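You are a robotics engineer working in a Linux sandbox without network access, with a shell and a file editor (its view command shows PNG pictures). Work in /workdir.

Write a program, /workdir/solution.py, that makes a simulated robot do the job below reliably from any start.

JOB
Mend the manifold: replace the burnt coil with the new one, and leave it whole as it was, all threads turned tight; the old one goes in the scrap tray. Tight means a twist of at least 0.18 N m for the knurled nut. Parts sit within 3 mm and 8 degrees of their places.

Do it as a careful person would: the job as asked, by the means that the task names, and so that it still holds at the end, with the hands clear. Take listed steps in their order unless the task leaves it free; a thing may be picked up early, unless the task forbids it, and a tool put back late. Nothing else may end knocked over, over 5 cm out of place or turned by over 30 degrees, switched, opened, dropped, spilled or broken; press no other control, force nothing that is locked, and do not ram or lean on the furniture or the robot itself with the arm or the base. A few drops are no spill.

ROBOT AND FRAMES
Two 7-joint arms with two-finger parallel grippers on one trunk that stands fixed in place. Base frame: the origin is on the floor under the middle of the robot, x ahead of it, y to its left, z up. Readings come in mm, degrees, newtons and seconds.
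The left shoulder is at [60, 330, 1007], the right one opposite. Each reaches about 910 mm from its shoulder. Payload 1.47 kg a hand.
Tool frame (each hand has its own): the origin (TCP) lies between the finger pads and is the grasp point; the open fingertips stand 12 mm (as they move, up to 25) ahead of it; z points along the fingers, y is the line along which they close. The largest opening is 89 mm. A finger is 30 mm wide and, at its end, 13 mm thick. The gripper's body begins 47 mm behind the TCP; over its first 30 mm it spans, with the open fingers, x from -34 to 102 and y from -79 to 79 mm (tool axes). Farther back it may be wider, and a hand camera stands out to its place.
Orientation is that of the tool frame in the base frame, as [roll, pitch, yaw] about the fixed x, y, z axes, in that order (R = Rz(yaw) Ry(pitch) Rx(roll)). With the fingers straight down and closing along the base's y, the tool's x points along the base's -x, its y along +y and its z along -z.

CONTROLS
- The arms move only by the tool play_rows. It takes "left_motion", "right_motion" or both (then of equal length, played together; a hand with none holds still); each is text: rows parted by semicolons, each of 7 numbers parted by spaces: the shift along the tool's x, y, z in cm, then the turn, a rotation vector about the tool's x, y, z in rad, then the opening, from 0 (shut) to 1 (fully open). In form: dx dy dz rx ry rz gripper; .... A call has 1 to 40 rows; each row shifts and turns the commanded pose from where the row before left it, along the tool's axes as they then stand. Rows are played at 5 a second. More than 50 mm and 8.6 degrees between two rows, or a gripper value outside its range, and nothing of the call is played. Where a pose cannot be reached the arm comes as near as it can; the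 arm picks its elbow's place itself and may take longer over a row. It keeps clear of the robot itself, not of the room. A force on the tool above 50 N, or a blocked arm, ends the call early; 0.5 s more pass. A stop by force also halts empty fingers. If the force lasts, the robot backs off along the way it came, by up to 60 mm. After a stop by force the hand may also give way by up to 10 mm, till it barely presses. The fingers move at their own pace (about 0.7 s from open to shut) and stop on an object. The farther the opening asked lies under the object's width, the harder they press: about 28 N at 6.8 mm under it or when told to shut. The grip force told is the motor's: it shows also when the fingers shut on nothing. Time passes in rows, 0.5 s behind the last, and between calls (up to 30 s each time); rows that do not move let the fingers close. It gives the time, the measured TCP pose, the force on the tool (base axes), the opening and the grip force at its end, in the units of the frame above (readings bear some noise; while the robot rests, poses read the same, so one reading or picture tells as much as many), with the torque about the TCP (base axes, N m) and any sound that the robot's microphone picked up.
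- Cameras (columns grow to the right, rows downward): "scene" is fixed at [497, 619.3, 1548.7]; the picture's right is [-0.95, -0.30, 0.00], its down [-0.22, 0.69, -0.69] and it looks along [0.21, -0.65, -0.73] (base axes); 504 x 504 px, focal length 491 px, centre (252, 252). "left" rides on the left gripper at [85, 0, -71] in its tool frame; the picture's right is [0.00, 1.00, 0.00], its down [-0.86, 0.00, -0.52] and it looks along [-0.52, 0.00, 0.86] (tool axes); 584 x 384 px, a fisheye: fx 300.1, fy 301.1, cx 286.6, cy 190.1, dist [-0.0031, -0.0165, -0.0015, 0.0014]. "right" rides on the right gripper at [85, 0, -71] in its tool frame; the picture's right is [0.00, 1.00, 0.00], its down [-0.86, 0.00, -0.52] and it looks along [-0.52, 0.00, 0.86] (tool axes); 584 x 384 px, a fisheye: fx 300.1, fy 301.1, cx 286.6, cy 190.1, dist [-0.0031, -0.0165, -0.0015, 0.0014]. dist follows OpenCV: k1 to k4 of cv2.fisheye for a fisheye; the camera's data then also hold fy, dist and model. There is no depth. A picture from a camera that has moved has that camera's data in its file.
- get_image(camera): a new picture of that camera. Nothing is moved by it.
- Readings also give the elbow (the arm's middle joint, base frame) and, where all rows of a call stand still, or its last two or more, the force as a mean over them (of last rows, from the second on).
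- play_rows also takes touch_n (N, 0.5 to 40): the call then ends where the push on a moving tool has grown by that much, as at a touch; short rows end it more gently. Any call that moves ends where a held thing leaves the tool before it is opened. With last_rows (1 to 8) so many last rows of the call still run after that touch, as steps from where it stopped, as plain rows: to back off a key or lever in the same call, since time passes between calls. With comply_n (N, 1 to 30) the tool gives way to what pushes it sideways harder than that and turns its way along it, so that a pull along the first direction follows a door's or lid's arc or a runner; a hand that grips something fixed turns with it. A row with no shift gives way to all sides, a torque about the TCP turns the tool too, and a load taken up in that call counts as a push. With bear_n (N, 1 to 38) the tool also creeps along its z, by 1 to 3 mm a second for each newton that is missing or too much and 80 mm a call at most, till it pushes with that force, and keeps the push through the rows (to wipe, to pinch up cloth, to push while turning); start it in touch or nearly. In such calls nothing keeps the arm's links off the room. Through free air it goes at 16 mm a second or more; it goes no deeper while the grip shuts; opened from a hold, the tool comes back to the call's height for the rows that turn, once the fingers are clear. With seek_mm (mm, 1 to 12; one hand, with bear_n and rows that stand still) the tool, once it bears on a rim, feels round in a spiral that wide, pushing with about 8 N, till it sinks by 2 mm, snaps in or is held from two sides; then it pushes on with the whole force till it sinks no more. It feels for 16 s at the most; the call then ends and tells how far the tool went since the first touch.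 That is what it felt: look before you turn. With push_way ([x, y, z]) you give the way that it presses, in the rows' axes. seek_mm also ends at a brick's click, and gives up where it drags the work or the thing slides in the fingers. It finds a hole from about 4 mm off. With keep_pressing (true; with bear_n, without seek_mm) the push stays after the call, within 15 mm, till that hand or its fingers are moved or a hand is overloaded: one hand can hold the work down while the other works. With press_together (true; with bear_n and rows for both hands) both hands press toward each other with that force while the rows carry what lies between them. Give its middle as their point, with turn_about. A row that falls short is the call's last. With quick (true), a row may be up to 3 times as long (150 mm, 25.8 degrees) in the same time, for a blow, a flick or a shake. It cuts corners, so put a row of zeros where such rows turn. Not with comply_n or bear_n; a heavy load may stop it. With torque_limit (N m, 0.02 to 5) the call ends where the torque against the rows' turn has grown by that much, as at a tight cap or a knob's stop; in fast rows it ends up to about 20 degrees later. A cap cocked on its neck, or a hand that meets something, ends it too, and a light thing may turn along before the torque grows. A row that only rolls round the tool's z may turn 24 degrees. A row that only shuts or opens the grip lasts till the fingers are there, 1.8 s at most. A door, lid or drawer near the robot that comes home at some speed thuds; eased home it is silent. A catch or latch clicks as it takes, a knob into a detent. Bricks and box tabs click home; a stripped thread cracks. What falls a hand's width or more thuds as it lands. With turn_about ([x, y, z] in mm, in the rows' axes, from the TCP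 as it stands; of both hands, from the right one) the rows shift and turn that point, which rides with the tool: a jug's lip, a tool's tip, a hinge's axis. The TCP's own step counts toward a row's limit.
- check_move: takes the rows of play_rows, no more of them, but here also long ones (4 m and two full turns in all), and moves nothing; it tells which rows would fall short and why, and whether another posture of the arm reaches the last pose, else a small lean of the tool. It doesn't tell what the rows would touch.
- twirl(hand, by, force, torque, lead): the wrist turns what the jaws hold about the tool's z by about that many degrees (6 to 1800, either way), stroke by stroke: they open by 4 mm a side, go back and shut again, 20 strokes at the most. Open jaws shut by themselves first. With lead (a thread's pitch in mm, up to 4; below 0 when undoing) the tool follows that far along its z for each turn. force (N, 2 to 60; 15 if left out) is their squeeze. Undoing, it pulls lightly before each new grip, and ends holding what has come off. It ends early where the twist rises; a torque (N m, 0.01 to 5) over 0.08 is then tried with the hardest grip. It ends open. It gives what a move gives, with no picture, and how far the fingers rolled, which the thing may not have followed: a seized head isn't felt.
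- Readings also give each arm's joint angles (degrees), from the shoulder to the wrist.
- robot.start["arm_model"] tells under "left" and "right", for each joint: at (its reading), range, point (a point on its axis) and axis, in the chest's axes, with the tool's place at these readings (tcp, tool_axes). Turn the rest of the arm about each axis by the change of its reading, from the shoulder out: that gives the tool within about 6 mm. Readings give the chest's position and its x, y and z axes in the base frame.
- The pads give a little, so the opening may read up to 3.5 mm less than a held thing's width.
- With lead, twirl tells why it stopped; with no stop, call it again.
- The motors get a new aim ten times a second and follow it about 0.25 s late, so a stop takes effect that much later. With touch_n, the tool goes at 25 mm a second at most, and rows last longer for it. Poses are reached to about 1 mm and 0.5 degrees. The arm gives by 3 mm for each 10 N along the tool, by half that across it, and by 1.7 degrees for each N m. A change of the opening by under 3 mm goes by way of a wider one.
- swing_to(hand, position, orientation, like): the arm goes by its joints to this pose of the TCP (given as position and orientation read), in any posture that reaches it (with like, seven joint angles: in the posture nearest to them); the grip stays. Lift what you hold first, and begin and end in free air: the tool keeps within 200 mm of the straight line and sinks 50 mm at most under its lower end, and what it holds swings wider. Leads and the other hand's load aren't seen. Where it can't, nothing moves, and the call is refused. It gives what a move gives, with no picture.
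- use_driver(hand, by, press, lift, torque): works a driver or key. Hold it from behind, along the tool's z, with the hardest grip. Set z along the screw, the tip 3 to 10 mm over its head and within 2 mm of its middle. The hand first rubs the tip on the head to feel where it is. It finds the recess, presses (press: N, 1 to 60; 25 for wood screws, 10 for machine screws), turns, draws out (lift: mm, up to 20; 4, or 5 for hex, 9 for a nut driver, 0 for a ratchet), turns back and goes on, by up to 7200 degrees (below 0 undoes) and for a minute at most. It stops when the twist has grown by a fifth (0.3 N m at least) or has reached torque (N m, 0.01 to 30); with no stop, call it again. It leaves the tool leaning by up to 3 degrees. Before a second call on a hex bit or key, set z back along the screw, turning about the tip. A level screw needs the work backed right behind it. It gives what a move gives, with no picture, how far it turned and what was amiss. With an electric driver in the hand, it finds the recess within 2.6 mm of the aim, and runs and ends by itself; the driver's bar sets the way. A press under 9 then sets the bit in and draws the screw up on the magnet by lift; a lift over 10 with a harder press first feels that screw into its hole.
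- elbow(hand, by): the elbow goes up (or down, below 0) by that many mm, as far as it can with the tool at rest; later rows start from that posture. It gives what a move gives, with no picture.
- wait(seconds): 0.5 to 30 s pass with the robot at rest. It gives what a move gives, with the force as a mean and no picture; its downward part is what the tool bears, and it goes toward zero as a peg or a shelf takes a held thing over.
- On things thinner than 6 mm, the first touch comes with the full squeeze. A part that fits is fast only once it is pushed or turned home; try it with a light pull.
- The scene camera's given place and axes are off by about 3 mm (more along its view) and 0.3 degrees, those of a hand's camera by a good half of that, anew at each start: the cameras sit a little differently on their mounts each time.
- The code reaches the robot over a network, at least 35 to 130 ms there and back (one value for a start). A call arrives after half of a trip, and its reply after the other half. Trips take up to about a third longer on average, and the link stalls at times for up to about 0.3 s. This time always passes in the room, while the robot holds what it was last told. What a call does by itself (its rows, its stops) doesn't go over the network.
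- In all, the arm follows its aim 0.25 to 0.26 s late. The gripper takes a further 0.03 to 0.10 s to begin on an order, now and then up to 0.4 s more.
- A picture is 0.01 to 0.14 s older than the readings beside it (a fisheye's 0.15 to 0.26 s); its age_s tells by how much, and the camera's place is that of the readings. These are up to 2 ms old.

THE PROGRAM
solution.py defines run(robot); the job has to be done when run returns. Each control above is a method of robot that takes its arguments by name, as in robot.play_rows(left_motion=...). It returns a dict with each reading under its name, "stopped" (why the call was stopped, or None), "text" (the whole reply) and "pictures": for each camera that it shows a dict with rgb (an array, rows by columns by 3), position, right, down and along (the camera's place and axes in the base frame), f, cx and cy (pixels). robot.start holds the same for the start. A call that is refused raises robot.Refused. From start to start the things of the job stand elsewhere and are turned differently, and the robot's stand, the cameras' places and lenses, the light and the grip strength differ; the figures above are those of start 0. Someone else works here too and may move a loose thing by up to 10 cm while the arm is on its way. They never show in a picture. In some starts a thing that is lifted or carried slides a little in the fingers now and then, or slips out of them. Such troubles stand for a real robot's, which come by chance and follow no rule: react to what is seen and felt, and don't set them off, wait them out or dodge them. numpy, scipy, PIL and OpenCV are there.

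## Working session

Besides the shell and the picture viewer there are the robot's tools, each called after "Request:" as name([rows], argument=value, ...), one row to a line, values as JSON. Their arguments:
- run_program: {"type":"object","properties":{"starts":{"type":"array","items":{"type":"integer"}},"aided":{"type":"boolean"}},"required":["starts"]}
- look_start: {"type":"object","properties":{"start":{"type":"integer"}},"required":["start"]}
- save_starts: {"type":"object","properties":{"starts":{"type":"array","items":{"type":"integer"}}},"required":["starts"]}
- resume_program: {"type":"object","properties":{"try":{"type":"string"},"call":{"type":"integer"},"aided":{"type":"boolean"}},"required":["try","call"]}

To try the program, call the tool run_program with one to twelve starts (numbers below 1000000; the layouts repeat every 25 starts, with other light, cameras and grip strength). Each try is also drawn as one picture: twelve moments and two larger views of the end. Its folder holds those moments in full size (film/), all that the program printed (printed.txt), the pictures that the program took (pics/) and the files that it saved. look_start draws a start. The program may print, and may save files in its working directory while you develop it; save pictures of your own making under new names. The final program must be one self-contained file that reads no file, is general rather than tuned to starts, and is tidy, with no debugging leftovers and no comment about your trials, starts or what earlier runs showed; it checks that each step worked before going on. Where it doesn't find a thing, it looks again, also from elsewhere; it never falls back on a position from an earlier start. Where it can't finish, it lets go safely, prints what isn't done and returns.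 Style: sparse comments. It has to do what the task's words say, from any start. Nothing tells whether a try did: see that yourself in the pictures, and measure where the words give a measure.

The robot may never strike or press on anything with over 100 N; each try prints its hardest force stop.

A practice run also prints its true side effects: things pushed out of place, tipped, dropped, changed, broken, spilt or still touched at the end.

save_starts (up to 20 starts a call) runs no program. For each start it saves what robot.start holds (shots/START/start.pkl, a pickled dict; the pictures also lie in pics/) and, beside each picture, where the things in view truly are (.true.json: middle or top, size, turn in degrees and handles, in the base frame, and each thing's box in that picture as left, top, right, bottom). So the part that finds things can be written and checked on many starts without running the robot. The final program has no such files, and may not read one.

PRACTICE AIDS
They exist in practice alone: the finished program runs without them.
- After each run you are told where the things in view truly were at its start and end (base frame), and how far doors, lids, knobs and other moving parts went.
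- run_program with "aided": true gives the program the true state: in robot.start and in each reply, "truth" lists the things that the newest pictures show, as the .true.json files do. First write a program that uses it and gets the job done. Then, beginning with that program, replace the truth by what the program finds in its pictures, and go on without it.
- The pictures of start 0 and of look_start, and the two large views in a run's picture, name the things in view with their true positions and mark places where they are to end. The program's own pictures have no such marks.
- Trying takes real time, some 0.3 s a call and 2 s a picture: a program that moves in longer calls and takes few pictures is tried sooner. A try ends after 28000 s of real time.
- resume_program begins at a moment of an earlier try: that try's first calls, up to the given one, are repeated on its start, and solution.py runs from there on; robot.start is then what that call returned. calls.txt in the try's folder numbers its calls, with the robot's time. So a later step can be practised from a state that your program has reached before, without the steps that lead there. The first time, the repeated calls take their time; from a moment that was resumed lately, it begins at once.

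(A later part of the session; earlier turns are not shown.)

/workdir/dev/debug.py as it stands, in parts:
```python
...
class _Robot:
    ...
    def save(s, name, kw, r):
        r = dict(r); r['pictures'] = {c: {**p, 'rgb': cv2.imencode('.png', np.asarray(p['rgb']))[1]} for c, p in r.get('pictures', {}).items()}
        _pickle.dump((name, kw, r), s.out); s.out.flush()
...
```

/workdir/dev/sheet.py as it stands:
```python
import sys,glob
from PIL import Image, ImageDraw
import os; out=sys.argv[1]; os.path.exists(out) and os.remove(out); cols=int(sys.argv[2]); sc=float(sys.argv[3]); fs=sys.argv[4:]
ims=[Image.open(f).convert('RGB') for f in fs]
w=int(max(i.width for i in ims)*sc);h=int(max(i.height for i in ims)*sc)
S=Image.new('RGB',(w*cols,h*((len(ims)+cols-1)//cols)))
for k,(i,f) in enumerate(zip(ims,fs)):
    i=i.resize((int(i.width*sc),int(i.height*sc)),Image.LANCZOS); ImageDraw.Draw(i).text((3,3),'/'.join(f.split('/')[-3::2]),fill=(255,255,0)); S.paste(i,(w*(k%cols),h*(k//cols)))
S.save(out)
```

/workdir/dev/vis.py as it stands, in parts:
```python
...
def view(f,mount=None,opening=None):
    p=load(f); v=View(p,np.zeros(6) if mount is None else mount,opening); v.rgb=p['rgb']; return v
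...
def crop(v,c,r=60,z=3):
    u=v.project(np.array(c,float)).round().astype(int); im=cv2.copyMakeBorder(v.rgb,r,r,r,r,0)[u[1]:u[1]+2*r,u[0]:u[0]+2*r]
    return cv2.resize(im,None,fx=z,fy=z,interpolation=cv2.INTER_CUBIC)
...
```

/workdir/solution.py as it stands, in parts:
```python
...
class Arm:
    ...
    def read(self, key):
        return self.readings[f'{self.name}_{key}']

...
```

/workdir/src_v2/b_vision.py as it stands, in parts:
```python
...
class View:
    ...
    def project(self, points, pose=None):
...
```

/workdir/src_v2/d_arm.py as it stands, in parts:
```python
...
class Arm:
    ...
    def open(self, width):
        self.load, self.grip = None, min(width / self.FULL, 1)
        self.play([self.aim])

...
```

View /workdir/dev/v.png

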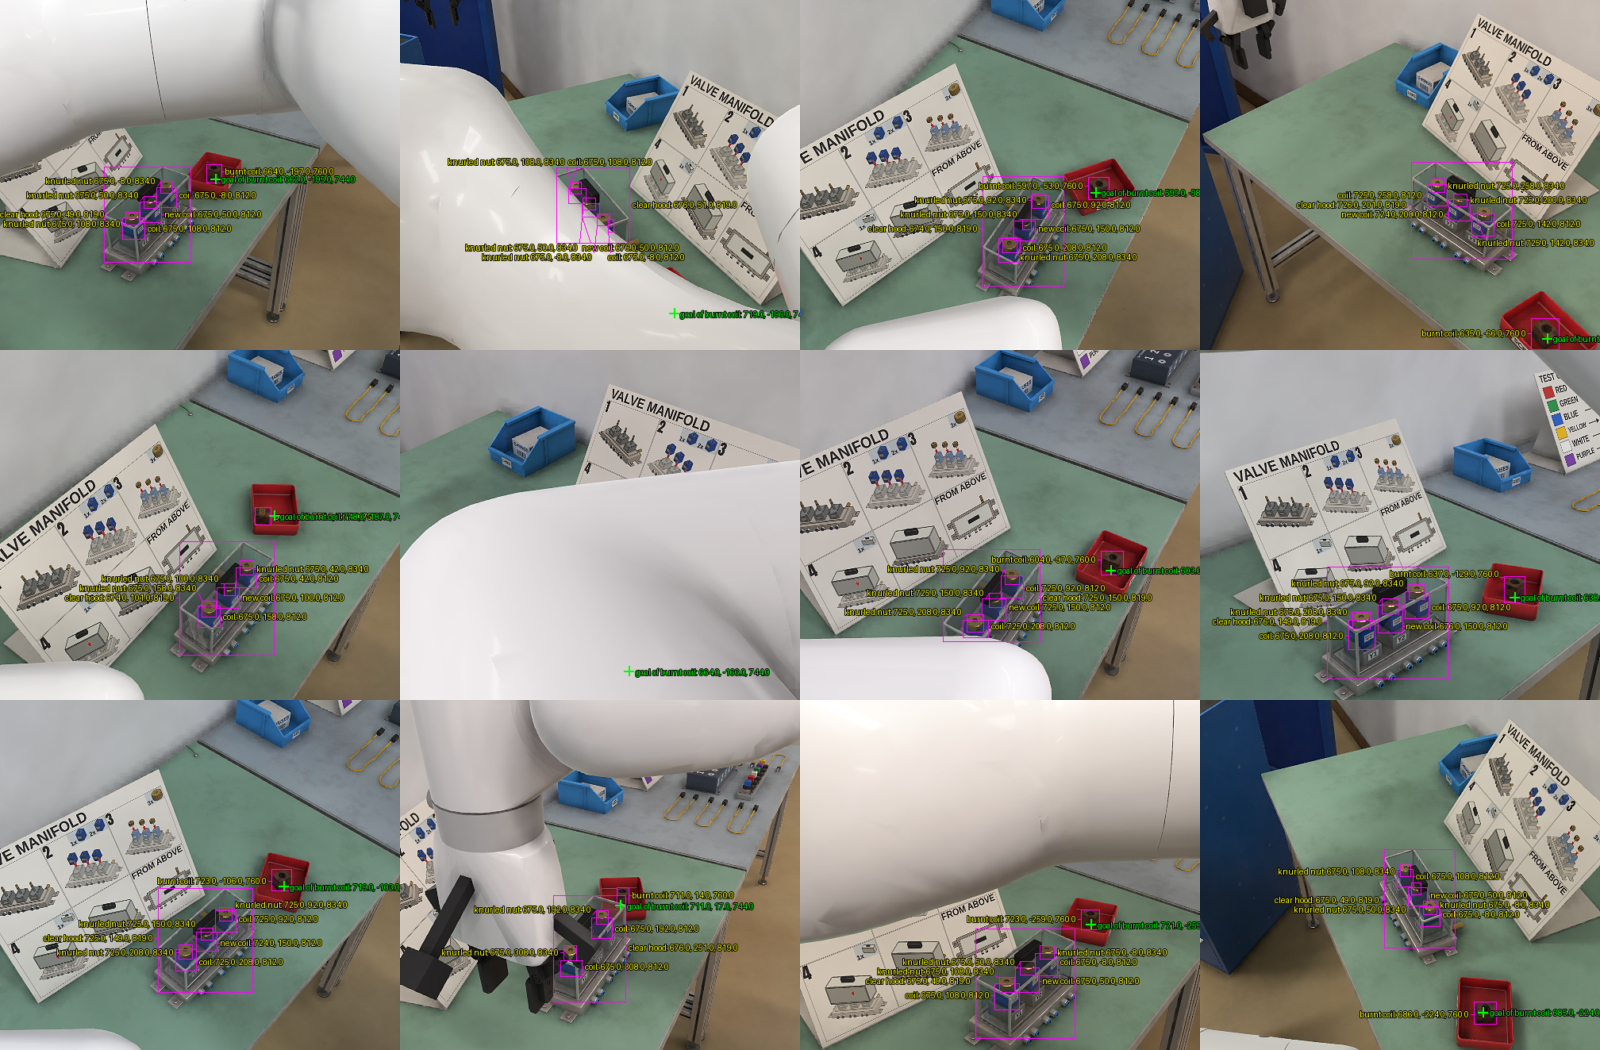

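Request:
run_program(starts=[381,382,383,384,385,386,387,388,389,390,391,392])

```text
start 381: the program ran to its end; ended at 433 s after 275 calls; force stops 0; side effects: none; picture: runs/048_start381/film.png
truly, at the start (base frame, mm): coil middle [675.0, 108.0, 812.0], turned -90.0 degrees; new coil middle [643.0, 332.0, 756.0], turned -46.0 degrees; coil middle [675.0, -8.0, 812.0], turned -90.0 degrees; clear hood middle [675.0, 50.0, 819.0], turned -90.0 degrees; knurled nut middle [675.0, 108.0, 834.0], turned -90.0 degrees; knurled nut middle [675.0, 50.0, 834.0], turned -90.0 degrees; knurled nut middle [675.0, -8.0, 834.0], turned -90.0 degrees; burnt coil middle [675.0, 50.0, 812.0], turned -90.0 degrees; scrap tray top [736.0, -207.0, 744.0], turned -80.0 degrees; scrap tray middle [736.0, -207.0, 757.0], turned -80.0 degrees
truly, at the end (base frame, mm): coil middle [675.0, 108.0, 812.0], turned -90.0 degrees; new coil middle [675.0, 50.0, 812.0], turned -93.0 degrees; coil middle [675.0, -8.0, 812.0], turned -90.0 degrees; clear hood middle [675.0, 49.0, 819.0], turned -90.0 degrees; knurled nut middle [675.0, 108.0, 834.0], turned -90.0 degrees; knurled nut middle [675.0, 50.0, 834.0], turned -163.0 degrees; knurled nut middle [675.0, -8.0, 834.0], turned -90.0 degrees; burnt coil middle [735.0, -207.0, 760.0], turned -91.0 degrees
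The nut is tight at 0.30 N m.
The manifold is mended.

start 382: the program ran to its end; ended at 454 s after 272 calls; force stops 0; side effects: none; picture: runs/048_start382/film.png
truly, at the start (base frame, mm): coil middle [675.0, 158.0, 812.0], turned -90.0 degrees; new coil middle [699.0, 398.0, 756.0], turned -61.0 degrees; coil middle [675.0, 42.0, 812.0], turned -90.0 degrees; clear hood middle [675.0, 100.0, 819.0], turned -90.0 degrees; knurled nut middle [675.0, 158.0, 834.0], turned -90.0 degrees; knurled nut middle [675.0, 100.0, 834.0], turned -90.0 degrees; knurled nut middle [675.0, 42.0, 834.0], turned -90.0 degrees; burnt coil middle [675.0, 100.0, 812.0], turned -90.0 degrees; scrap tray top [692.0, -147.0, 744.0], turned -109.0 degrees; scrap tray middle [692.0, -147.0, 757.0], turned -109.0 degrees
truly, at the end (base frame, mm): coil middle [675.0, 158.0, 812.0], turned -90.0 degrees; new coil middle [675.0, 100.0, 812.0], turned -93.0 degrees; coil middle [675.0, 42.0, 812.0], turned -90.0 degrees; clear hood middle [675.0, 99.0, 819.0], turned -90.0 degrees; knurled nut middle [675.0, 158.0, 834.0], turned -90.0 degrees; knurled nut middle [675.0, 100.0, 834.0], turned -161.0 degrees; knurled nut middle [675.0, 42.0, 834.0], turned -90.0 degrees; burnt coil middle [702.0, -146.0, 760.0], turned 165.0 degrees; scrap tray top [692.0, -147.0, 744.0], turned -109.0 degrees
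The nut is tight at 0.30 N m.
The manifold is mended.

start 383: the program ran to its end; ended at 502 s after 332 calls; force stops 0; side effects: none; picture: runs/048_start383/film.png
truly, at the start (base frame, mm): coil middle [675.0, 208.0, 812.0], turned -90.0 degrees; new coil middle [537.0, 152.0, 756.0], turned 39.0 degrees; coil middle [675.0, 92.0, 812.0], turned -90.0 degrees; clear hood middle [675.0, 150.0, 819.0], turned -90.0 degrees; knurled nut middle [675.0, 208.0, 834.0], turned -90.0 degrees; knurled nut middle [675.0, 150.0, 834.0], turned -90.0 degrees; knurled nut middle [675.0, 92.0, 834.0], turned -90.0 degrees; burnt coil middle [675.0, 150.0, 812.0], turned -90.0 degrees; scrap tray top [692.0, -151.0, 744.0], turned -53.0 degrees
truly, at the end (base frame, mm): coil middle [675.0, 208.0, 812.0], turned -90.0 degrees; new coil middle [675.0, 150.0, 812.0], turned 89.0 degrees; coil middle [675.0, 92.0, 812.0], turned -90.0 degrees; clear hood middle [675.0, 149.0, 819.0], turned -90.0 degrees; knurled nut middle [675.0, 208.0, 834.0], turned -90.0 degrees; knurled nut middle [675.0, 150.0, 834.0], turned -101.0 degrees; knurled nut middle [675.0, 92.0, 834.0], turned -90.0 degrees; burnt coil middle [681.0, -136.0, 760.0], turned 120.0 degrees; scrap tray top [692.0, -151.0, 744.0], turned -53.0 degrees
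The nut is tight at 0.26 N m.
Trouble: the hood slipped out of the fingers.
The manifold is mended.

start 384: the program ran to its end; ended at 384 s after 248 calls; force stops 0; side effects: none; picture: runs/048_start384/film.png
truly, at the start (base frame, mm): coil middle [675.0, 158.0, 812.0], turned -90.0 degrees; new coil middle [537.0, 117.0, 756.0], turned -23.0 degrees; coil middle [675.0, 42.0, 812.0], turned -90.0 degrees; clear hood middle [675.0, 100.0, 819.0], turned -90.0 degrees; knurled nut middle [675.0, 158.0, 834.0], turned -90.0 degrees; knurled nut middle [675.0, 100.0, 834.0], turned -90.0 degrees; knurled nut middle [675.0, 42.0, 834.0], turned -90.0 degrees; burnt coil middle [675.0, 100.0, 812.0], turned -90.0 degrees; scrap tray top [585.0, -195.0, 744.0], turned -67.0 degrees; scrap tray middle [585.0, -195.0, 757.0], turned -67.0 degrees
truly, at the end (base frame, mm): coil middle [675.0, 158.0, 812.0], turned -90.0 degrees; new coil middle [674.0, 100.0, 812.0], turned 87.0 degrees; coil middle [675.0, 42.0, 812.0], turned -90.0 degrees; clear hood middle [675.0, 99.0, 819.0], turned -90.0 degrees; knurled nut middle [675.0, 158.0, 834.0], turned -90.0 degrees; knurled nut middle [675.0, 100.0, 834.0], turned -162.0 degrees; knurled nut middle [675.0, 42.0, 834.0], turned -90.0 degrees; burnt coil middle [586.0, -190.0, 760.0], turned 15.0 degrees; scrap tray top [585.0, -195.0, 744.0], turned -67.0 degrees
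The nut is tight at 0.29 N m.
The manifold is mended.

start 385: the program ran to its end; ended at 410 s after 265 calls; force stops 0; side effects: none; picture: runs/048_start385/film.png
truly, at the start (base frame, mm): coil middle [675.0, 158.0, 812.0], turned -90.0 degrees; new coil middle [627.0, 296.0, 756.0], turned -108.0 degrees; coil middle [675.0, 42.0, 812.0], turned -90.0 degrees; clear hood middle [675.0, 100.0, 819.0], turned -90.0 degrees; knurled nut middle [675.0, 158.0, 834.0], turned -90.0 degrees; knurled nut middle [675.0, 100.0, 834.0], turned -90.0 degrees; knurled nut middle [675.0, 42.0, 834.0], turned -90.0 degrees; burnt coil middle [675.0, 100.0, 812.0], turned -90.0 degrees; scrap tray top [667.0, -191.0, 744.0], turned -72.0 degrees; scrap tray middle [667.0, -191.0, 757.0], turned -72.0 degrees
truly, at the end (base frame, mm): coil middle [675.0, 158.0, 812.0], turned -90.0 degrees; new coil middle [675.0, 100.0, 812.0], turned -88.0 degrees; coil middle [675.0, 42.0, 812.0], turned -90.0 degrees; clear hood middle [676.0, 100.0, 819.0], turned -90.0 degrees; knurled nut middle [675.0, 158.0, 834.0], turned -90.0 degrees; knurled nut middle [675.0, 100.0, 834.0], turned -161.0 degrees; knurled nut middle [675.0, 42.0, 834.0], turned -90.0 degrees; burnt coil middle [668.0, -196.0, 760.0], turned -90.0 degrees; scrap tray top [667.0, -191.0, 744.0], turned -72.0 degrees
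The nut is tight at 0.32 N m.
The manifold is mended.

start 386: the program ran to its end; ended at 408 s after 260 calls; force stops 0; side effects: none; picture: runs/048_start386/film.png
truly, at the start (base frame, mm): coil middle [675.0, 108.0, 812.0], turned -90.0 degrees; new coil middle [568.0, 240.0, 756.0], turned 71.0 degrees; coil middle [675.0, -8.0, 812.0], turned -90.0 degrees; clear hood middle [675.0, 50.0, 819.0], turned -90.0 degrees; knurled nut middle [675.0, 108.0, 834.0], turned -90.0 degrees; knurled nut middle [675.0, 50.0, 834.0], turned -90.0 degrees; knurled nut middle [675.0, -8.0, 834.0], turned -90.0 degrees; burnt coil middle [675.0, 50.0, 812.0], turned -90.0 degrees; scrap tray top [593.0, -175.0, 744.0], turned -122.0 degrees; scrap tray middle [593.0, -175.0, 757.0], turned -122.0 degrees
truly, at the end (base frame, mm): coil middle [675.0, 108.0, 812.0], turned -90.0 degrees; new coil middle [674.0, 50.0, 812.0], turned 87.0 degrees; coil middle [675.0, -8.0, 812.0], turned -90.0 degrees; clear hood middle [676.0, 51.0, 819.0], turned -90.0 degrees; knurled nut middle [675.0, 108.0, 834.0], turned -90.0 degrees; knurled nut middle [675.0, 50.0, 834.0], turned -159.0 degrees; knurled nut middle [675.0, -8.0, 834.0], turned -90.0 degrees; burnt coil middle [593.0, -177.0, 760.0], turned 150.0 degrees; scrap tray top [593.0, -175.0, 744.0], turned -122.0 degrees
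The nut is tight at 0.23 N m.
The manifold is mended.

start 387: the program ran to its end; ended at 391 s after 247 calls; force stops 0; side effects: none; picture: runs/048_start387/film.png
truly, at the start (base frame, mm): coil middle [675.0, 308.0, 812.0], turned -90.0 degrees; new coil middle [571.0, 393.0, 756.0], turned -126.0 degrees; coil middle [675.0, 192.0, 812.0], turned -90.0 degrees; clear hood middle [675.0, 250.0, 819.0], turned -90.0 degrees; knurled nut middle [675.0, 308.0, 834.0], turned -90.0 degrees; knurled nut middle [675.0, 250.0, 834.0], turned -90.0 degrees; knurled nut middle [675.0, 192.0, 834.0], turned -90.0 degrees; burnt coil middle [675.0, 250.0, 812.0], turned -90.0 degrees; scrap tray top [699.0, 28.0, 744.0], turned -83.0 degrees
truly, at the end (base frame, mm): coil middle [675.0, 308.0, 812.0], turned -90.0 degrees; new coil middle [675.0, 250.0, 812.0], turned -93.0 degrees; coil middle [675.0, 192.0, 812.0], turned -90.0 degrees; clear hood middle [675.0, 250.0, 819.0], turned -90.0 degrees; knurled nut middle [675.0, 308.0, 834.0], turned -90.0 degrees; knurled nut middle [675.0, 250.0, 834.0], turned -155.0 degrees; knurled nut middle [675.0, 192.0, 834.0], turned -90.0 degrees; burnt coil middle [700.0, 26.0, 760.0], turned -165.0 degrees; scrap tray top [699.0, 28.0, 744.0], turned -83.0 degrees
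The nut is tight at 0.28 N m.
The manifold is mended.

start 388: the program ran to its end; ended at 428 s after 272 calls; force stops 0; side effects: none; picture: runs/048_start388/film.png
truly, at the start (base frame, mm): coil middle [675.0, 208.0, 812.0], turned -90.0 degrees; new coil middle [746.0, 341.0, 756.0], turned 162.0 degrees; coil middle [675.0, 92.0, 812.0], turned -90.0 degrees; clear hood middle [675.0, 150.0, 819.0], turned -90.0 degrees; knurled nut middle [675.0, 208.0, 834.0], turned -90.0 degrees; knurled nut middle [675.0, 150.0, 834.0], turned -90.0 degrees; knurled nut middle [675.0, 92.0, 834.0], turned -90.0 degrees; burnt coil middle [675.0, 150.0, 812.0], turned -90.0 degrees; scrap tray top [690.0, -92.0, 744.0], turned -67.0 degrees
truly, at the end (base frame, mm): coil middle [675.0, 208.0, 812.0], turned -90.0 degrees; new coil middle [675.0, 150.0, 812.0], turned 87.0 degrees; coil middle [675.0, 92.0, 812.0], turned -90.0 degrees; clear hood middle [675.0, 149.0, 819.0], turned -90.0 degrees; knurled nut middle [675.0, 208.0, 834.0], turned -90.0 degrees; knurled nut middle [675.0, 150.0, 834.0], turned -170.0 degrees; knurled nut middle [675.0, 92.0, 834.0], turned -90.0 degrees; burnt coil middle [694.0, -93.0, 760.0], turned -165.0 degrees; scrap tray top [690.0, -92.0, 744.0], turned -67.0 degrees
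The nut is tight at 0.30 N m.
The manifold is mended.

start 389: the program ran to its end; ended at 426 s after 273 calls; force stops 0; side effects: none; picture: runs/048_start389/film.png
truly, at the start (base frame, mm): coil middle [675.0, 308.0, 812.0], turned -90.0 degrees; new coil middle [579.0, 341.0, 756.0], turned 17.0 degrees; coil middle [675.0, 192.0, 812.0], turned -90.0 degrees; clear hood middle [675.0, 250.0, 819.0], turned -90.0 degrees; knurled nut middle [675.0, 308.0, 834.0], turned -90.0 degrees; knurled nut middle [675.0, 250.0, 834.0], turned -90.0 degrees; knurled nut middle [675.0, 192.0, 834.0], turned -90.0 degrees; burnt coil middle [675.0, 250.0, 812.0], turned -90.0 degrees; scrap tray top [693.0, -29.0, 744.0], turned -130.0 degrees; scrap tray middle [693.0, -29.0, 757.0], turned -130.0 degrees
truly, at the end (base frame, mm): coil middle [675.0, 308.0, 812.0], turned -90.0 degrees; new coil middle [675.0, 250.0, 812.0], turned -92.0 degrees; coil middle [675.0, 192.0, 812.0], turned -90.0 degrees; clear hood middle [674.0, 249.0, 819.0], turned -90.0 degrees; knurled nut middle [675.0, 308.0, 834.0], turned -90.0 degrees; knurled nut middle [675.0, 250.0, 834.0], turned -89.0 degrees; knurled nut middle [675.0, 192.0, 834.0], turned -90.0 degrees; burnt coil middle [690.0, -32.0, 760.0], turned 150.0 degrees; scrap tray top [693.0, -29.0, 744.0], turned -130.0 degrees
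The nut is tight at 0.33 N m.
The manifold is mended.

start 390: the program ran to its end; ended at 450 s after 283 calls; force stops 0; side effects: none; picture: runs/048_start390/film.png
truly, at the start (base frame, mm): coil middle [725.0, 258.0, 812.0], turned -90.0 degrees; new coil middle [622.0, 355.0, 756.0], turned -142.0 degrees; coil middle [725.0, 142.0, 812.0], turned -90.0 degrees; clear hood middle [725.0, 200.0, 819.0], turned -90.0 degrees; knurled nut middle [725.0, 258.0, 834.0], turned -90.0 degrees; knurled nut middle [725.0, 200.0, 834.0], turned -90.0 degrees; knurled nut middle [725.0, 142.0, 834.0], turned -90.0 degrees; burnt coil middle [725.0, 200.0, 812.0], turned -90.0 degrees; scrap tray top [631.0, -31.0, 744.0], turned -64.0 degrees; scrap tray middle [631.0, -31.0, 757.0], turned -64.0 degrees
truly, at the end (base frame, mm): coil middle [725.0, 258.0, 812.0], turned -90.0 degrees; new coil middle [724.0, 200.0, 812.0], turned -93.0 degrees; coil middle [725.0, 142.0, 812.0], turned -90.0 degrees; clear hood middle [724.0, 199.0, 819.0], turned -90.0 degrees; knurled nut middle [725.0, 258.0, 834.0], turned -90.0 degrees; knurled nut middle [725.0, 200.0, 834.0], turned 91.0 degrees; knurled nut middle [725.0, 142.0, 834.0], turned -90.0 degrees; burnt coil middle [631.0, -32.0, 760.0], turned -150.0 degrees; scrap tray top [631.0, -31.0, 744.0], turned -64.0 degrees
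The nut is tight at 0.30 N m.
The manifold is mended.

start 391: the program ran to its end; ended at 383 s after 249 calls; force stops 0; side effects: none; picture: runs/048_start391/film.png
truly, at the start (base frame, mm): coil middle [725.0, 308.0, 812.0], turned -90.0 degrees; new coil middle [835.0, 241.0, 756.0], turned -69.0 degrees; coil middle [725.0, 192.0, 812.0], turned -90.0 degrees; clear hood middle [725.0, 250.0, 819.0], turned -90.0 degrees; knurled nut middle [725.0, 308.0, 834.0], turned -90.0 degrees; knurled nut middle [725.0, 250.0, 834.0], turned -90.0 degrees; knurled nut middle [725.0, 192.0, 834.0], turned -90.0 degrees; burnt coil middle [725.0, 250.0, 812.0], turned -90.0 degrees; scrap tray top [604.0, 310.0, 744.0], turned -78.0 degrees; scrap tray middle [604.0, 310.0, 757.0], turned -78.0 degrees
truly, at the end (base frame, mm): coil middle [725.0, 308.0, 812.0], turned -90.0 degrees; new coil middle [725.0, 250.0, 812.0], turned -93.0 degrees; coil middle [725.0, 192.0, 812.0], turned -90.0 degrees; clear hood middle [726.0, 250.0, 819.0], turned -90.0 degrees; knurled nut middle [725.0, 308.0, 834.0], turned -90.0 degrees; knurled nut middle [725.0, 250.0, 834.0], turned 85.0 degrees; knurled nut middle [725.0, 192.0, 834.0], turned -90.0 degrees; burnt coil middle [599.0, 308.0, 760.0], turned 30.0 degrees; scrap tray top [604.0, 310.0, 744.0], turned -78.0 degrees; scrap tray middle [604.0, 310.0, 757.0], turned -78.0 degrees
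The nut is tight at 0.30 N m.
The manifold is mended.

start 392: the program ran to its end; ended at 536 s after 334 calls; force stops 0; side effects: none; picture: runs/048_start392/film.png
truly, at the start (base frame, mm): coil middle [675.0, 208.0, 812.0], turned -90.0 degrees; new coil middle [520.0, 314.0, 756.0], turned 3.0 degrees; coil middle [675.0, 92.0, 812.0], turned -90.0 degrees; clear hood middle [675.0, 150.0, 819.0], turned -90.0 degrees; knurled nut middle [675.0, 208.0, 834.0], turned -90.0 degrees; knurled nut middle [675.0, 150.0, 834.0], turned -90.0 degrees; knurled nut middle [675.0, 92.0, 834.0], turned -90.0 degrees; burnt coil middle [675.0, 150.0, 812.0], turned -90.0 degrees; scrap tray top [778.0, -130.0, 744.0], turned -85.0 degrees
truly, at the end (base frame, mm): coil middle [675.0, 208.0, 812.0], turned -90.0 degrees; new coil middle [675.0, 150.0, 812.0], turned -93.0 degrees; coil middle [675.0, 92.0, 812.0], turned -90.0 degrees; clear hood middle [674.0, 151.0, 819.0], turned -90.0 degrees; knurled nut middle [675.0, 208.0, 834.0], turned -90.0 degrees; knurled nut middle [675.0, 150.0, 834.0], turned -136.0 degrees; knurled nut middle [675.0, 92.0, 834.0], turned -90.0 degrees
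Trouble: the hood slipped out of the fingers.
Trouble: the nut slipped out of the fingers.
The nut is tight at 0.28 N m.
The manifold is mended.
```

```bash
cd /workdir && cat > dev/tmp.py <<'E'
from vis import *
P='runs/048_start392/pics/'
p=np.array([778,-130,760.]); ims=[]
for f in sorted(glob.glob(P+'*.png'),key=lambda f:int(f.split('/')[-1].split('_')[0])):
    w=view(f); q=w.project(p)
    if 20<q[0]<w.rgb.shape[1]-20 and 20<q[1]<w.rgb.shape[0]-40:
        im=crop(w,p,60,2); cv2.putText(im,f.split('/')[-1][:-4],(3,15),0,.5,(255,255,0),1); ims.append(im)
top=np.hstack(ims[-5:]); film=np.array(Image.open('runs/048_start392/film.png').convert('RGB'))[200:,:1200]
Image.fromarray(np.vstack([top,film])).save('dev/v.png')
E
dev/py dev/tmp.py; ls runs/048_start392/pics/*.png | sort -t/ -k4 -n | tail -n 1
```

```text
runs/048_start392/pics/374_left.png
```

View /workdir/dev/v.png

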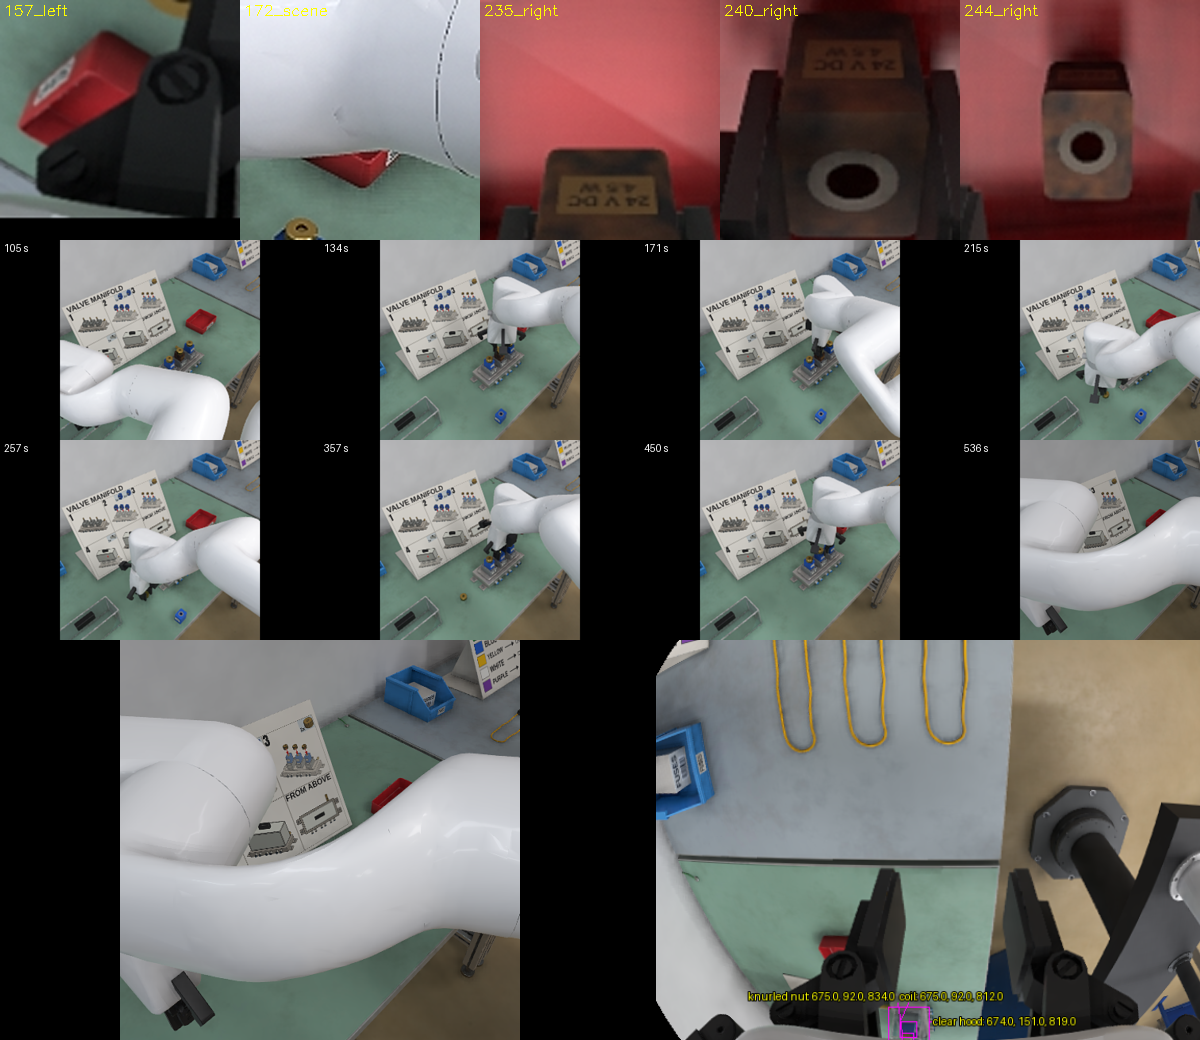

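Request:
run_program(starts=[393,418,1007,2014,3016,4022,5003,6011,70009,80020,900013,500005])

```text
start 393: the program ran to its end; ended at 396 s after 255 calls; force stops 0; side effects: none; picture: runs/049_start393/film.png
truly, at the start (base frame, mm): coil middle [675.0, 208.0, 812.0], turned -90.0 degrees; new coil middle [545.0, 257.0, 756.0], turned 77.0 degrees; coil middle [675.0, 92.0, 812.0], turned -90.0 degrees; clear hood middle [675.0, 150.0, 819.0], turned -90.0 degrees; knurled nut middle [675.0, 208.0, 834.0], turned -90.0 degrees; knurled nut middle [675.0, 150.0, 834.0], turned -90.0 degrees; knurled nut middle [675.0, 92.0, 834.0], turned -90.0 degrees; burnt coil middle [675.0, 150.0, 812.0], turned -90.0 degrees; scrap tray top [646.0, -123.0, 744.0], turned -107.0 degrees; scrap tray middle [646.0, -123.0, 757.0], turned -107.0 degrees
truly, at the end (base frame, mm): coil middle [675.0, 208.0, 812.0], turned -90.0 degrees; new coil middle [675.0, 150.0, 812.0], turned 87.0 degrees; coil middle [675.0, 92.0, 812.0], turned -90.0 degrees; clear hood middle [676.0, 150.0, 819.0], turned -90.0 degrees; knurled nut middle [675.0, 208.0, 834.0], turned -90.0 degrees; knurled nut middle [675.0, 150.0, 834.0], turned -173.0 degrees; knurled nut middle [675.0, 92.0, 834.0], turned -90.0 degrees; burnt coil middle [644.0, -122.0, 760.0], turned 165.0 degrees; scrap tray top [646.0, -123.0, 744.0], turned -107.0 degrees
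The nut is tight at 0.28 N m.
The manifold is mended.

start 418: the program ran to its end; ended at 430 s after 280 calls; force stops 0; side effects: none; picture: runs/049_start418/film.png
truly, at the start (base frame, mm): coil middle [675.0, 208.0, 812.0], turned -90.0 degrees; new coil middle [545.0, 257.0, 756.0], turned 77.0 degrees; coil middle [675.0, 92.0, 812.0], turned -90.0 degrees; clear hood middle [675.0, 150.0, 819.0], turned -90.0 degrees; knurled nut middle [675.0, 208.0, 834.0], turned -90.0 degrees; knurled nut middle [675.0, 150.0, 834.0], turned -90.0 degrees; knurled nut middle [675.0, 92.0, 834.0], turned -90.0 degrees; burnt coil middle [675.0, 150.0, 812.0], turned -90.0 degrees; scrap tray top [646.0, -123.0, 744.0], turned -107.0 degrees; scrap tray middle [646.0, -123.0, 757.0], turned -107.0 degrees
truly, at the end (base frame, mm): coil middle [675.0, 208.0, 812.0], turned -90.0 degrees; new coil middle [674.0, 150.0, 812.0], turned 88.0 degrees; coil middle [675.0, 92.0, 812.0], turned -90.0 degrees; clear hood middle [674.0, 151.0, 819.0], turned -90.0 degrees; knurled nut middle [675.0, 208.0, 834.0], turned -90.0 degrees; knurled nut middle [675.0, 150.0, 834.0], turned -175.0 degrees; knurled nut middle [675.0, 92.0, 834.0], turned -90.0 degrees; burnt coil middle [650.0, -123.0, 760.0], turned 165.0 degrees; scrap tray top [646.0, -123.0, 744.0], turned -107.0 degrees
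The nut is tight at 0.29 N m.
The manifold is mended.

start 1007: the program ran to its end; ended at 553 s after 362 calls; force stops 0; side effects: none; picture: runs/049_start1007/film.png
truly, at the start (base frame, mm): coil middle [675.0, 158.0, 812.0], turned -90.0 degrees; new coil middle [699.0, 398.0, 756.0], turned -61.0 degrees; coil middle [675.0, 42.0, 812.0], turned -90.0 degrees; clear hood middle [675.0, 100.0, 819.0], turned -90.0 degrees; knurled nut middle [675.0, 158.0, 834.0], turned -90.0 degrees; knurled nut middle [675.0, 100.0, 834.0], turned -90.0 degrees; knurled nut middle [675.0, 42.0, 834.0], turned -90.0 degrees; burnt coil middle [675.0, 100.0, 812.0], turned -90.0 degrees; scrap tray top [692.0, -147.0, 744.0], turned -109.0 degrees; scrap tray middle [692.0, -147.0, 757.0], turned -109.0 degrees
truly, at the end (base frame, mm): coil middle [675.0, 158.0, 812.0], turned -90.0 degrees; new coil middle [675.0, 100.0, 812.0], turned -93.0 degrees; coil middle [675.0, 42.0, 812.0], turned -90.0 degrees; clear hood middle [675.0, 99.0, 819.0], turned -90.0 degrees; knurled nut middle [675.0, 158.0, 834.0], turned -90.0 degrees; knurled nut middle [675.0, 100.0, 834.0], turned 38.0 degrees; knurled nut middle [675.0, 42.0, 834.0], turned -90.0 degrees; burnt coil middle [683.0, -144.0, 760.0], turned 165.0 degrees; scrap tray top [692.0, -147.0, 744.0], turned -109.0 degrees
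Trouble: the nut slipped out of the fingers.
Trouble: the nut slipped out of the fingers.
The nut is tight at 0.27 N m.
The manifold is mended.

start 2014: the program ran to its end; ended at 453 s after 293 calls; force stops 0; side effects: none; picture: runs/049_start2014/film.png
truly, at the start (base frame, mm): coil middle [675.0, 308.0, 812.0], turned -90.0 degrees; new coil middle [579.0, 341.0, 756.0], turned 17.0 degrees; coil middle [675.0, 192.0, 812.0], turned -90.0 degrees; clear hood middle [675.0, 250.0, 819.0], turned -90.0 degrees; knurled nut middle [675.0, 308.0, 834.0], turned -90.0 degrees; knurled nut middle [675.0, 250.0, 834.0], turned -90.0 degrees; knurled nut middle [675.0, 192.0, 834.0], turned -90.0 degrees; burnt coil middle [675.0, 250.0, 812.0], turned -90.0 degrees; scrap tray top [693.0, -29.0, 744.0], turned -130.0 degrees; scrap tray middle [693.0, -29.0, 757.0], turned -130.0 degrees
truly, at the end (base frame, mm): coil middle [675.0, 308.0, 812.0], turned -90.0 degrees; new coil middle [675.0, 250.0, 812.0], turned -92.0 degrees; coil middle [675.0, 192.0, 812.0], turned -90.0 degrees; clear hood middle [676.0, 249.0, 819.0], turned -90.0 degrees; knurled nut middle [675.0, 308.0, 834.0], turned -90.0 degrees; knurled nut middle [675.0, 250.0, 834.0], turned 52.0 degrees; knurled nut middle [675.0, 192.0, 834.0], turned -90.0 degrees; burnt coil middle [692.0, -32.0, 760.0], turned -45.0 degrees; scrap tray top [693.0, -29.0, 744.0], turned -130.0 degrees
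Trouble: the fingers missed the nut.
The nut is tight at 0.33 N m.
The manifold is mended.

start 3016: the program ran to its end; ended at 387 s after 249 calls; force stops 0; side effects: none; picture: runs/049_start3016/film.png
truly, at the start (base frame, mm): coil middle [725.0, 308.0, 812.0], turned -90.0 degrees; new coil middle [835.0, 241.0, 756.0], turned -69.0 degrees; coil middle [725.0, 192.0, 812.0], turned -90.0 degrees; clear hood middle [725.0, 250.0, 819.0], turned -90.0 degrees; knurled nut middle [725.0, 308.0, 834.0], turned -90.0 degrees; knurled nut middle [725.0, 250.0, 834.0], turned -90.0 degrees; knurled nut middle [725.0, 192.0, 834.0], turned -90.0 degrees; burnt coil middle [725.0, 250.0, 812.0], turned -90.0 degrees; scrap tray top [604.0, 310.0, 744.0], turned -78.0 degrees; scrap tray middle [604.0, 310.0, 757.0], turned -78.0 degrees
truly, at the end (base frame, mm): coil middle [725.0, 308.0, 812.0], turned -90.0 degrees; new coil middle [725.0, 250.0, 812.0], turned -93.0 degrees; coil middle [725.0, 192.0, 812.0], turned -90.0 degrees; clear hood middle [726.0, 249.0, 819.0], turned -90.0 degrees; knurled nut middle [725.0, 308.0, 834.0], turned -90.0 degrees; knurled nut middle [725.0, 250.0, 834.0], turned 88.0 degrees; knurled nut middle [725.0, 192.0, 834.0], turned -90.0 degrees; burnt coil middle [606.0, 311.0, 760.0], turned 30.0 degrees; scrap tray top [604.0, 310.0, 744.0], turned -78.0 degrees; scrap tray middle [604.0, 310.0, 757.0], turned -78.0 degrees
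The nut is tight at 0.34 N m.
The manifold is mended.

start 4022: the program ran to its end; ended at 396 s after 254 calls; force stops 0; side effects: none; picture: runs/049_start4022/film.png
truly, at the start (base frame, mm): coil middle [725.0, 258.0, 812.0], turned -90.0 degrees; new coil middle [574.0, 475.0, 756.0], turned -161.0 degrees; coil middle [725.0, 142.0, 812.0], turned -90.0 degrees; clear hood middle [725.0, 200.0, 819.0], turned -90.0 degrees; knurled nut middle [725.0, 258.0, 834.0], turned -90.0 degrees; knurled nut middle [725.0, 200.0, 834.0], turned -90.0 degrees; knurled nut middle [725.0, 142.0, 834.0], turned -90.0 degrees; burnt coil middle [725.0, 200.0, 812.0], turned -90.0 degrees; scrap tray top [637.0, -69.0, 744.0], turned -102.0 degrees; scrap tray middle [637.0, -69.0, 757.0], turned -102.0 degrees
truly, at the end (base frame, mm): coil middle [725.0, 258.0, 812.0], turned -90.0 degrees; new coil middle [725.0, 201.0, 812.0], turned 90.0 degrees; coil middle [725.0, 142.0, 812.0], turned -90.0 degrees; clear hood middle [726.0, 200.0, 819.0], turned -90.0 degrees; knurled nut middle [725.0, 258.0, 834.0], turned -90.0 degrees; knurled nut middle [725.0, 200.0, 834.0], turned -136.0 degrees; knurled nut middle [725.0, 142.0, 834.0], turned -90.0 degrees; burnt coil middle [637.0, -70.0, 760.0], turned 165.0 degrees; scrap tray top [637.0, -69.0, 744.0], turned -102.0 degrees
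The nut is tight at 0.30 N m.
The manifold is mended.

start 5003: the program ran to its end; ended at 415 s after 273 calls; force stops 0; side effects: none; picture: runs/049_start5003/film.png
truly, at the start (base frame, mm): coil middle [675.0, 308.0, 812.0], turned -90.0 degrees; new coil middle [748.0, 466.0, 756.0], turned 102.0 degrees; coil middle [675.0, 192.0, 812.0], turned -90.0 degrees; clear hood middle [675.0, 250.0, 819.0], turned -90.0 degrees; knurled nut middle [675.0, 308.0, 834.0], turned -90.0 degrees; knurled nut middle [675.0, 250.0, 834.0], turned -90.0 degrees; knurled nut middle [675.0, 192.0, 834.0], turned -90.0 degrees; burnt coil middle [675.0, 250.0, 812.0], turned -90.0 degrees; scrap tray top [711.0, 17.0, 744.0], turned -60.0 degrees
truly, at the end (base frame, mm): coil middle [675.0, 308.0, 812.0], turned -90.0 degrees; new coil middle [675.0, 249.0, 812.0], turned 89.0 degrees; coil middle [675.0, 192.0, 812.0], turned -90.0 degrees; clear hood middle [674.0, 250.0, 819.0], turned -90.0 degrees; knurled nut middle [675.0, 308.0, 834.0], turned -90.0 degrees; knurled nut middle [675.0, 250.0, 834.0], turned -148.0 degrees; knurled nut middle [675.0, 192.0, 834.0], turned -90.0 degrees; burnt coil middle [712.0, 15.0, 760.0], turned -150.0 degrees; scrap tray top [711.0, 17.0, 744.0], turned -60.0 degrees
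The nut is tight at 0.28 N m.
The manifold is mended.

start 6011: the program ran to its end; ended at 402 s after 255 calls; force stops 0; side effects: none; picture: runs/049_start6011/film.png
truly, at the start (base frame, mm): coil middle [675.0, 108.0, 812.0], turned -90.0 degrees; new coil middle [568.0, 240.0, 756.0], turned 71.0 degrees; coil middle [675.0, -8.0, 812.0], turned -90.0 degrees; clear hood middle [675.0, 50.0, 819.0], turned -90.0 degrees; knurled nut middle [675.0, 108.0, 834.0], turned -90.0 degrees; knurled nut middle [675.0, 50.0, 834.0], turned -90.0 degrees; knurled nut middle [675.0, -8.0, 834.0], turned -90.0 degrees; burnt coil middle [675.0, 50.0, 812.0], turned -90.0 degrees; scrap tray top [593.0, -175.0, 744.0], turned -122.0 degrees; scrap tray middle [593.0, -175.0, 757.0], turned -122.0 degrees
truly, at the end (base frame, mm): coil middle [675.0, 108.0, 812.0], turned -90.0 degrees; new coil middle [674.0, 50.0, 812.0], turned 87.0 degrees; coil middle [675.0, -8.0, 812.0], turned -90.0 degrees; clear hood middle [675.0, 49.0, 819.0], turned -90.0 degrees; knurled nut middle [675.0, 108.0, 834.0], turned -90.0 degrees; knurled nut middle [675.0, 50.0, 834.0], turned -161.0 degrees; knurled nut middle [675.0, -8.0, 834.0], turned -90.0 degrees; burnt coil middle [593.0, -178.0, 760.0], turned 150.0 degrees; scrap tray top [593.0, -175.0, 744.0], turned -122.0 degrees
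The nut is tight at 0.29 N m.
The manifold is mended.

start 70009: the program ran to its end; ended at 450 s after 284 calls; force stops 0; side effects: none; picture: runs/049_start70009/film.png
truly, at the start (base frame, mm): coil middle [675.0, 158.0, 812.0], turned -90.0 degrees; new coil middle [537.0, 117.0, 756.0], turned -23.0 degrees; coil middle [675.0, 42.0, 812.0], turned -90.0 degrees; clear hood middle [675.0, 100.0, 819.0], turned -90.0 degrees; knurled nut middle [675.0, 158.0, 834.0], turned -90.0 degrees; knurled nut middle [675.0, 100.0, 834.0], turned -90.0 degrees; knurled nut middle [675.0, 42.0, 834.0], turned -90.0 degrees; burnt coil middle [675.0, 100.0, 812.0], turned -90.0 degrees; scrap tray top [585.0, -195.0, 744.0], turned -67.0 degrees; scrap tray middle [585.0, -195.0, 757.0], turned -67.0 degrees
truly, at the end (base frame, mm): coil middle [675.0, 158.0, 812.0], turned -90.0 degrees; new coil middle [675.0, 101.0, 812.0], turned -90.0 degrees; coil middle [675.0, 42.0, 812.0], turned -90.0 degrees; clear hood middle [675.0, 99.0, 819.0], turned -90.0 degrees; knurled nut middle [675.0, 158.0, 834.0], turned -90.0 degrees; knurled nut middle [675.0, 100.0, 834.0], turned -174.0 degrees; knurled nut middle [675.0, 42.0, 834.0], turned -90.0 degrees; burnt coil middle [584.0, -196.0, 760.0], turned 180.0 degrees; scrap tray top [585.0, -195.0, 744.0], turned -67.0 degrees
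Trouble: the fingers missed the nut.
The nut is tight at 0.30 N m.
The manifold is mended.

start 80020: the program ran to its end; ended at 500 s after 333 calls; force stops 0; side effects: none; picture: runs/049_start80020/film.png
truly, at the start (base frame, mm): coil middle [675.0, 108.0, 812.0], turned -90.0 degrees; new coil middle [543.0, 210.0, 756.0], turned -125.0 degrees; coil middle [675.0, -8.0, 812.0], turned -90.0 degrees; clear hood middle [675.0, 50.0, 819.0], turned -90.0 degrees; knurled nut middle [675.0, 108.0, 834.0], turned -90.0 degrees; knurled nut middle [675.0, 50.0, 834.0], turned -90.0 degrees; knurled nut middle [675.0, -8.0, 834.0], turned -90.0 degrees; burnt coil middle [675.0, 50.0, 812.0], turned -90.0 degrees; scrap tray top [719.0, -196.0, 744.0], turned -81.0 degrees
truly, at the end (base frame, mm): coil middle [675.0, 108.0, 812.0], turned -90.0 degrees; new coil middle [675.0, 51.0, 812.0], turned -90.0 degrees; coil middle [675.0, -8.0, 812.0], turned -90.0 degrees; clear hood middle [676.0, 51.0, 819.0], turned -90.0 degrees; knurled nut middle [675.0, 108.0, 834.0], turned -90.0 degrees; knurled nut middle [675.0, 50.0, 834.0], turned -90.0 degrees; knurled nut middle [675.0, -8.0, 834.0], turned -90.0 degrees; burnt coil middle [719.0, -198.0, 760.0], turned -95.0 degrees; scrap tray top [719.0, -196.0, 744.0], turned -81.0 degrees
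Trouble: the fingers missed the burnt coil.
The nut is tight at 0.34 N m.
The manifold is mended.

start 900013: the program ran to its end; ended at 421 s after 272 calls; force stops 0; side effects: none; picture: runs/049_start900013/film.png
truly, at the start (base frame, mm): coil middle [675.0, 208.0, 812.0], turned -90.0 degrees; new coil middle [746.0, 341.0, 756.0], turned 162.0 degrees; coil middle [675.0, 92.0, 812.0], turned -90.0 degrees; clear hood middle [675.0, 150.0, 819.0], turned -90.0 degrees; knurled nut middle [675.0, 208.0, 834.0], turned -90.0 degrees; knurled nut middle [675.0, 150.0, 834.0], turned -90.0 degrees; knurled nut middle [675.0, 92.0, 834.0], turned -90.0 degrees; burnt coil middle [675.0, 150.0, 812.0], turned -90.0 degrees; scrap tray top [690.0, -92.0, 744.0], turned -67.0 degrees; scrap tray middle [690.0, -92.0, 757.0], turned -67.0 degrees
truly, at the end (base frame, mm): coil middle [675.0, 208.0, 812.0], turned -90.0 degrees; new coil middle [675.0, 150.0, 812.0], turned 87.0 degrees; coil middle [675.0, 92.0, 812.0], turned -90.0 degrees; clear hood middle [676.0, 150.0, 819.0], turned -90.0 degrees; knurled nut middle [675.0, 208.0, 834.0], turned -90.0 degrees; knurled nut middle [675.0, 150.0, 834.0], turned -138.0 degrees; knurled nut middle [675.0, 92.0, 834.0], turned -90.0 degrees; burnt coil middle [691.0, -93.0, 760.0], turned -164.0 degrees; scrap tray top [690.0, -92.0, 744.0], turned -67.0 degrees
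The nut is tight at 0.30 N m.
The manifold is mended.

start 500005: the program ran to its end; ended at 421 s after 273 calls; force stops 0; side effects: none; picture: runs/049_start500005/film.png
truly, at the start (base frame, mm): coil middle [675.0, 108.0, 812.0], turned -90.0 degrees; new coil middle [542.0, 93.0, 756.0], turned 98.0 degrees; coil middle [675.0, -8.0, 812.0], turned -90.0 degrees; clear hood middle [675.0, 50.0, 819.0], turned -90.0 degrees; knurled nut middle [675.0, 108.0, 834.0], turned -90.0 degrees; knurled nut middle [675.0, 50.0, 834.0], turned -90.0 degrees; knurled nut middle [675.0, -8.0, 834.0], turned -90.0 degrees; burnt coil middle [675.0, 50.0, 812.0], turned -90.0 degrees; scrap tray top [685.0, -224.0, 744.0], turned -120.0 degrees
truly, at the end (base frame, mm): coil middle [675.0, 108.0, 812.0], turned -90.0 degrees; new coil middle [674.0, 50.0, 812.0], turned 87.0 degrees; coil middle [675.0, -8.0, 812.0], turned -90.0 degrees; clear hood middle [674.0, 51.0, 819.0], turned -90.0 degrees; knurled nut middle [675.0, 108.0, 834.0], turned -90.0 degrees; knurled nut middle [675.0, 50.0, 834.0], turned 171.0 degrees; knurled nut middle [675.0, -8.0, 834.0], turned -90.0 degrees; burnt coil middle [688.0, -222.0, 760.0], turned -105.0 degrees; scrap tray top [685.0, -224.0, 744.0], turned -120.0 degrees
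The nut is tight at 0.28 N m.
The manifold is mended.
```

```bash
cd /workdir && for r in 047_start369 048_start381 049_start393; do cmp solution.py runs/$r/solution.py && echo same; done; python3 - <<'E'
import glob,re,collections
T=[open(f).read() for f in sorted(glob.glob('runs/04[789]_*/printed.txt'))]
tw=[float(x) for t in T for x in re.findall(r'tight at ([\d.]+)',t)]
print(len(T),'mended',sum('is mended' in t for t in T),'twist',min(tw),max(tw),len(tw))
for k in ('slipped','missed','wrong way'): print(k,sum(t.count(k) for t in T),'in',sum(k in t for t in T))
print(collections.Counter(l for t in T for l in t.split('\n') if l.startswith('Trouble')))
E
python3 dev/sheet.py dev/v.png 4 0.6 $(for d in runs/049_*; do ls $d/pics/*_left.png | sort -t/ -k4 -n | tail -n 1; done); grep -n '#' solution.py | cut -c1-150
```

```text
same
same
same
36 mended 36 twist 0.23 0.36 36
slipped 22 in 8
missed 5 in 5
wrong way 1 in 1
Counter({'Trouble: the hood slipped out of the fingers.': 10, 'Trouble: the nut slipped out of the fingers.': 9, 'Trouble: the fingers missed the nut.': 3, 'Trouble: the burnt coil slipped out of the fingers.': 2, 'Trouble: the new coil slipped out of the fingers.': 1, 'Trouble: the nut slides over the thread: it is the wrong way up.': 1, 'Trouble: the fingers missed the hood.': 1, 'Trouble: the fingers missed the burnt coil.': 1})
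20:# Geometry
117:# Pictures
173:        # Polished brass glares white.
414:# The things of the job and the hand
417:SEAT = 56           # a coil's underside above the table
428:GRASP_ROOM = 22     # by which the fingers open wider than a thing
528:    grips = []                  # tool yaw against the thing, width between the pads, cost
529:    length = None               # between its ends, if it can be gripped by them
530:    grip_offset = 0, 0          # of the pads from the core's middle: toward the camera, upward
531:    leans = [0]                 # of the tool against the thing, with which it can be fitted
532:    play = 12                   # by which it may slide across the fingers
533:    twins = [np.eye(4)]         # turns that leave the core's outline nearly as it is
535:    sided = True                # it matters which end is up
544:        self.missed = 0             # searches in vain; each next one is made from elsewhere
545:        self.held = None            # its pose in the tool frame
546:        self.bias = np.eye(4)       # from its fitted pose in the fingers to the true one
587:    play = 0                    # so small a thing's distance from the camera shows poorly
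623:# Arms
800:# The bench: where things are, and how to get at them
840:    # Free space
858:        # The instruction card leans back, which leaves a little room at need.
910:    # Finding things
957:        spread[2] = 0 if arm is self.arm else 2     # the other hand's camera is not calibrated
1064:    # Picking up and putting down
1121:        # The pads square the thing and draw it to their middle.
1271:# The job
1273:ATTEMPTS = 12       # at each step
1276:PULL = 10           # lift by which a thread that holds is sure to be felt
```

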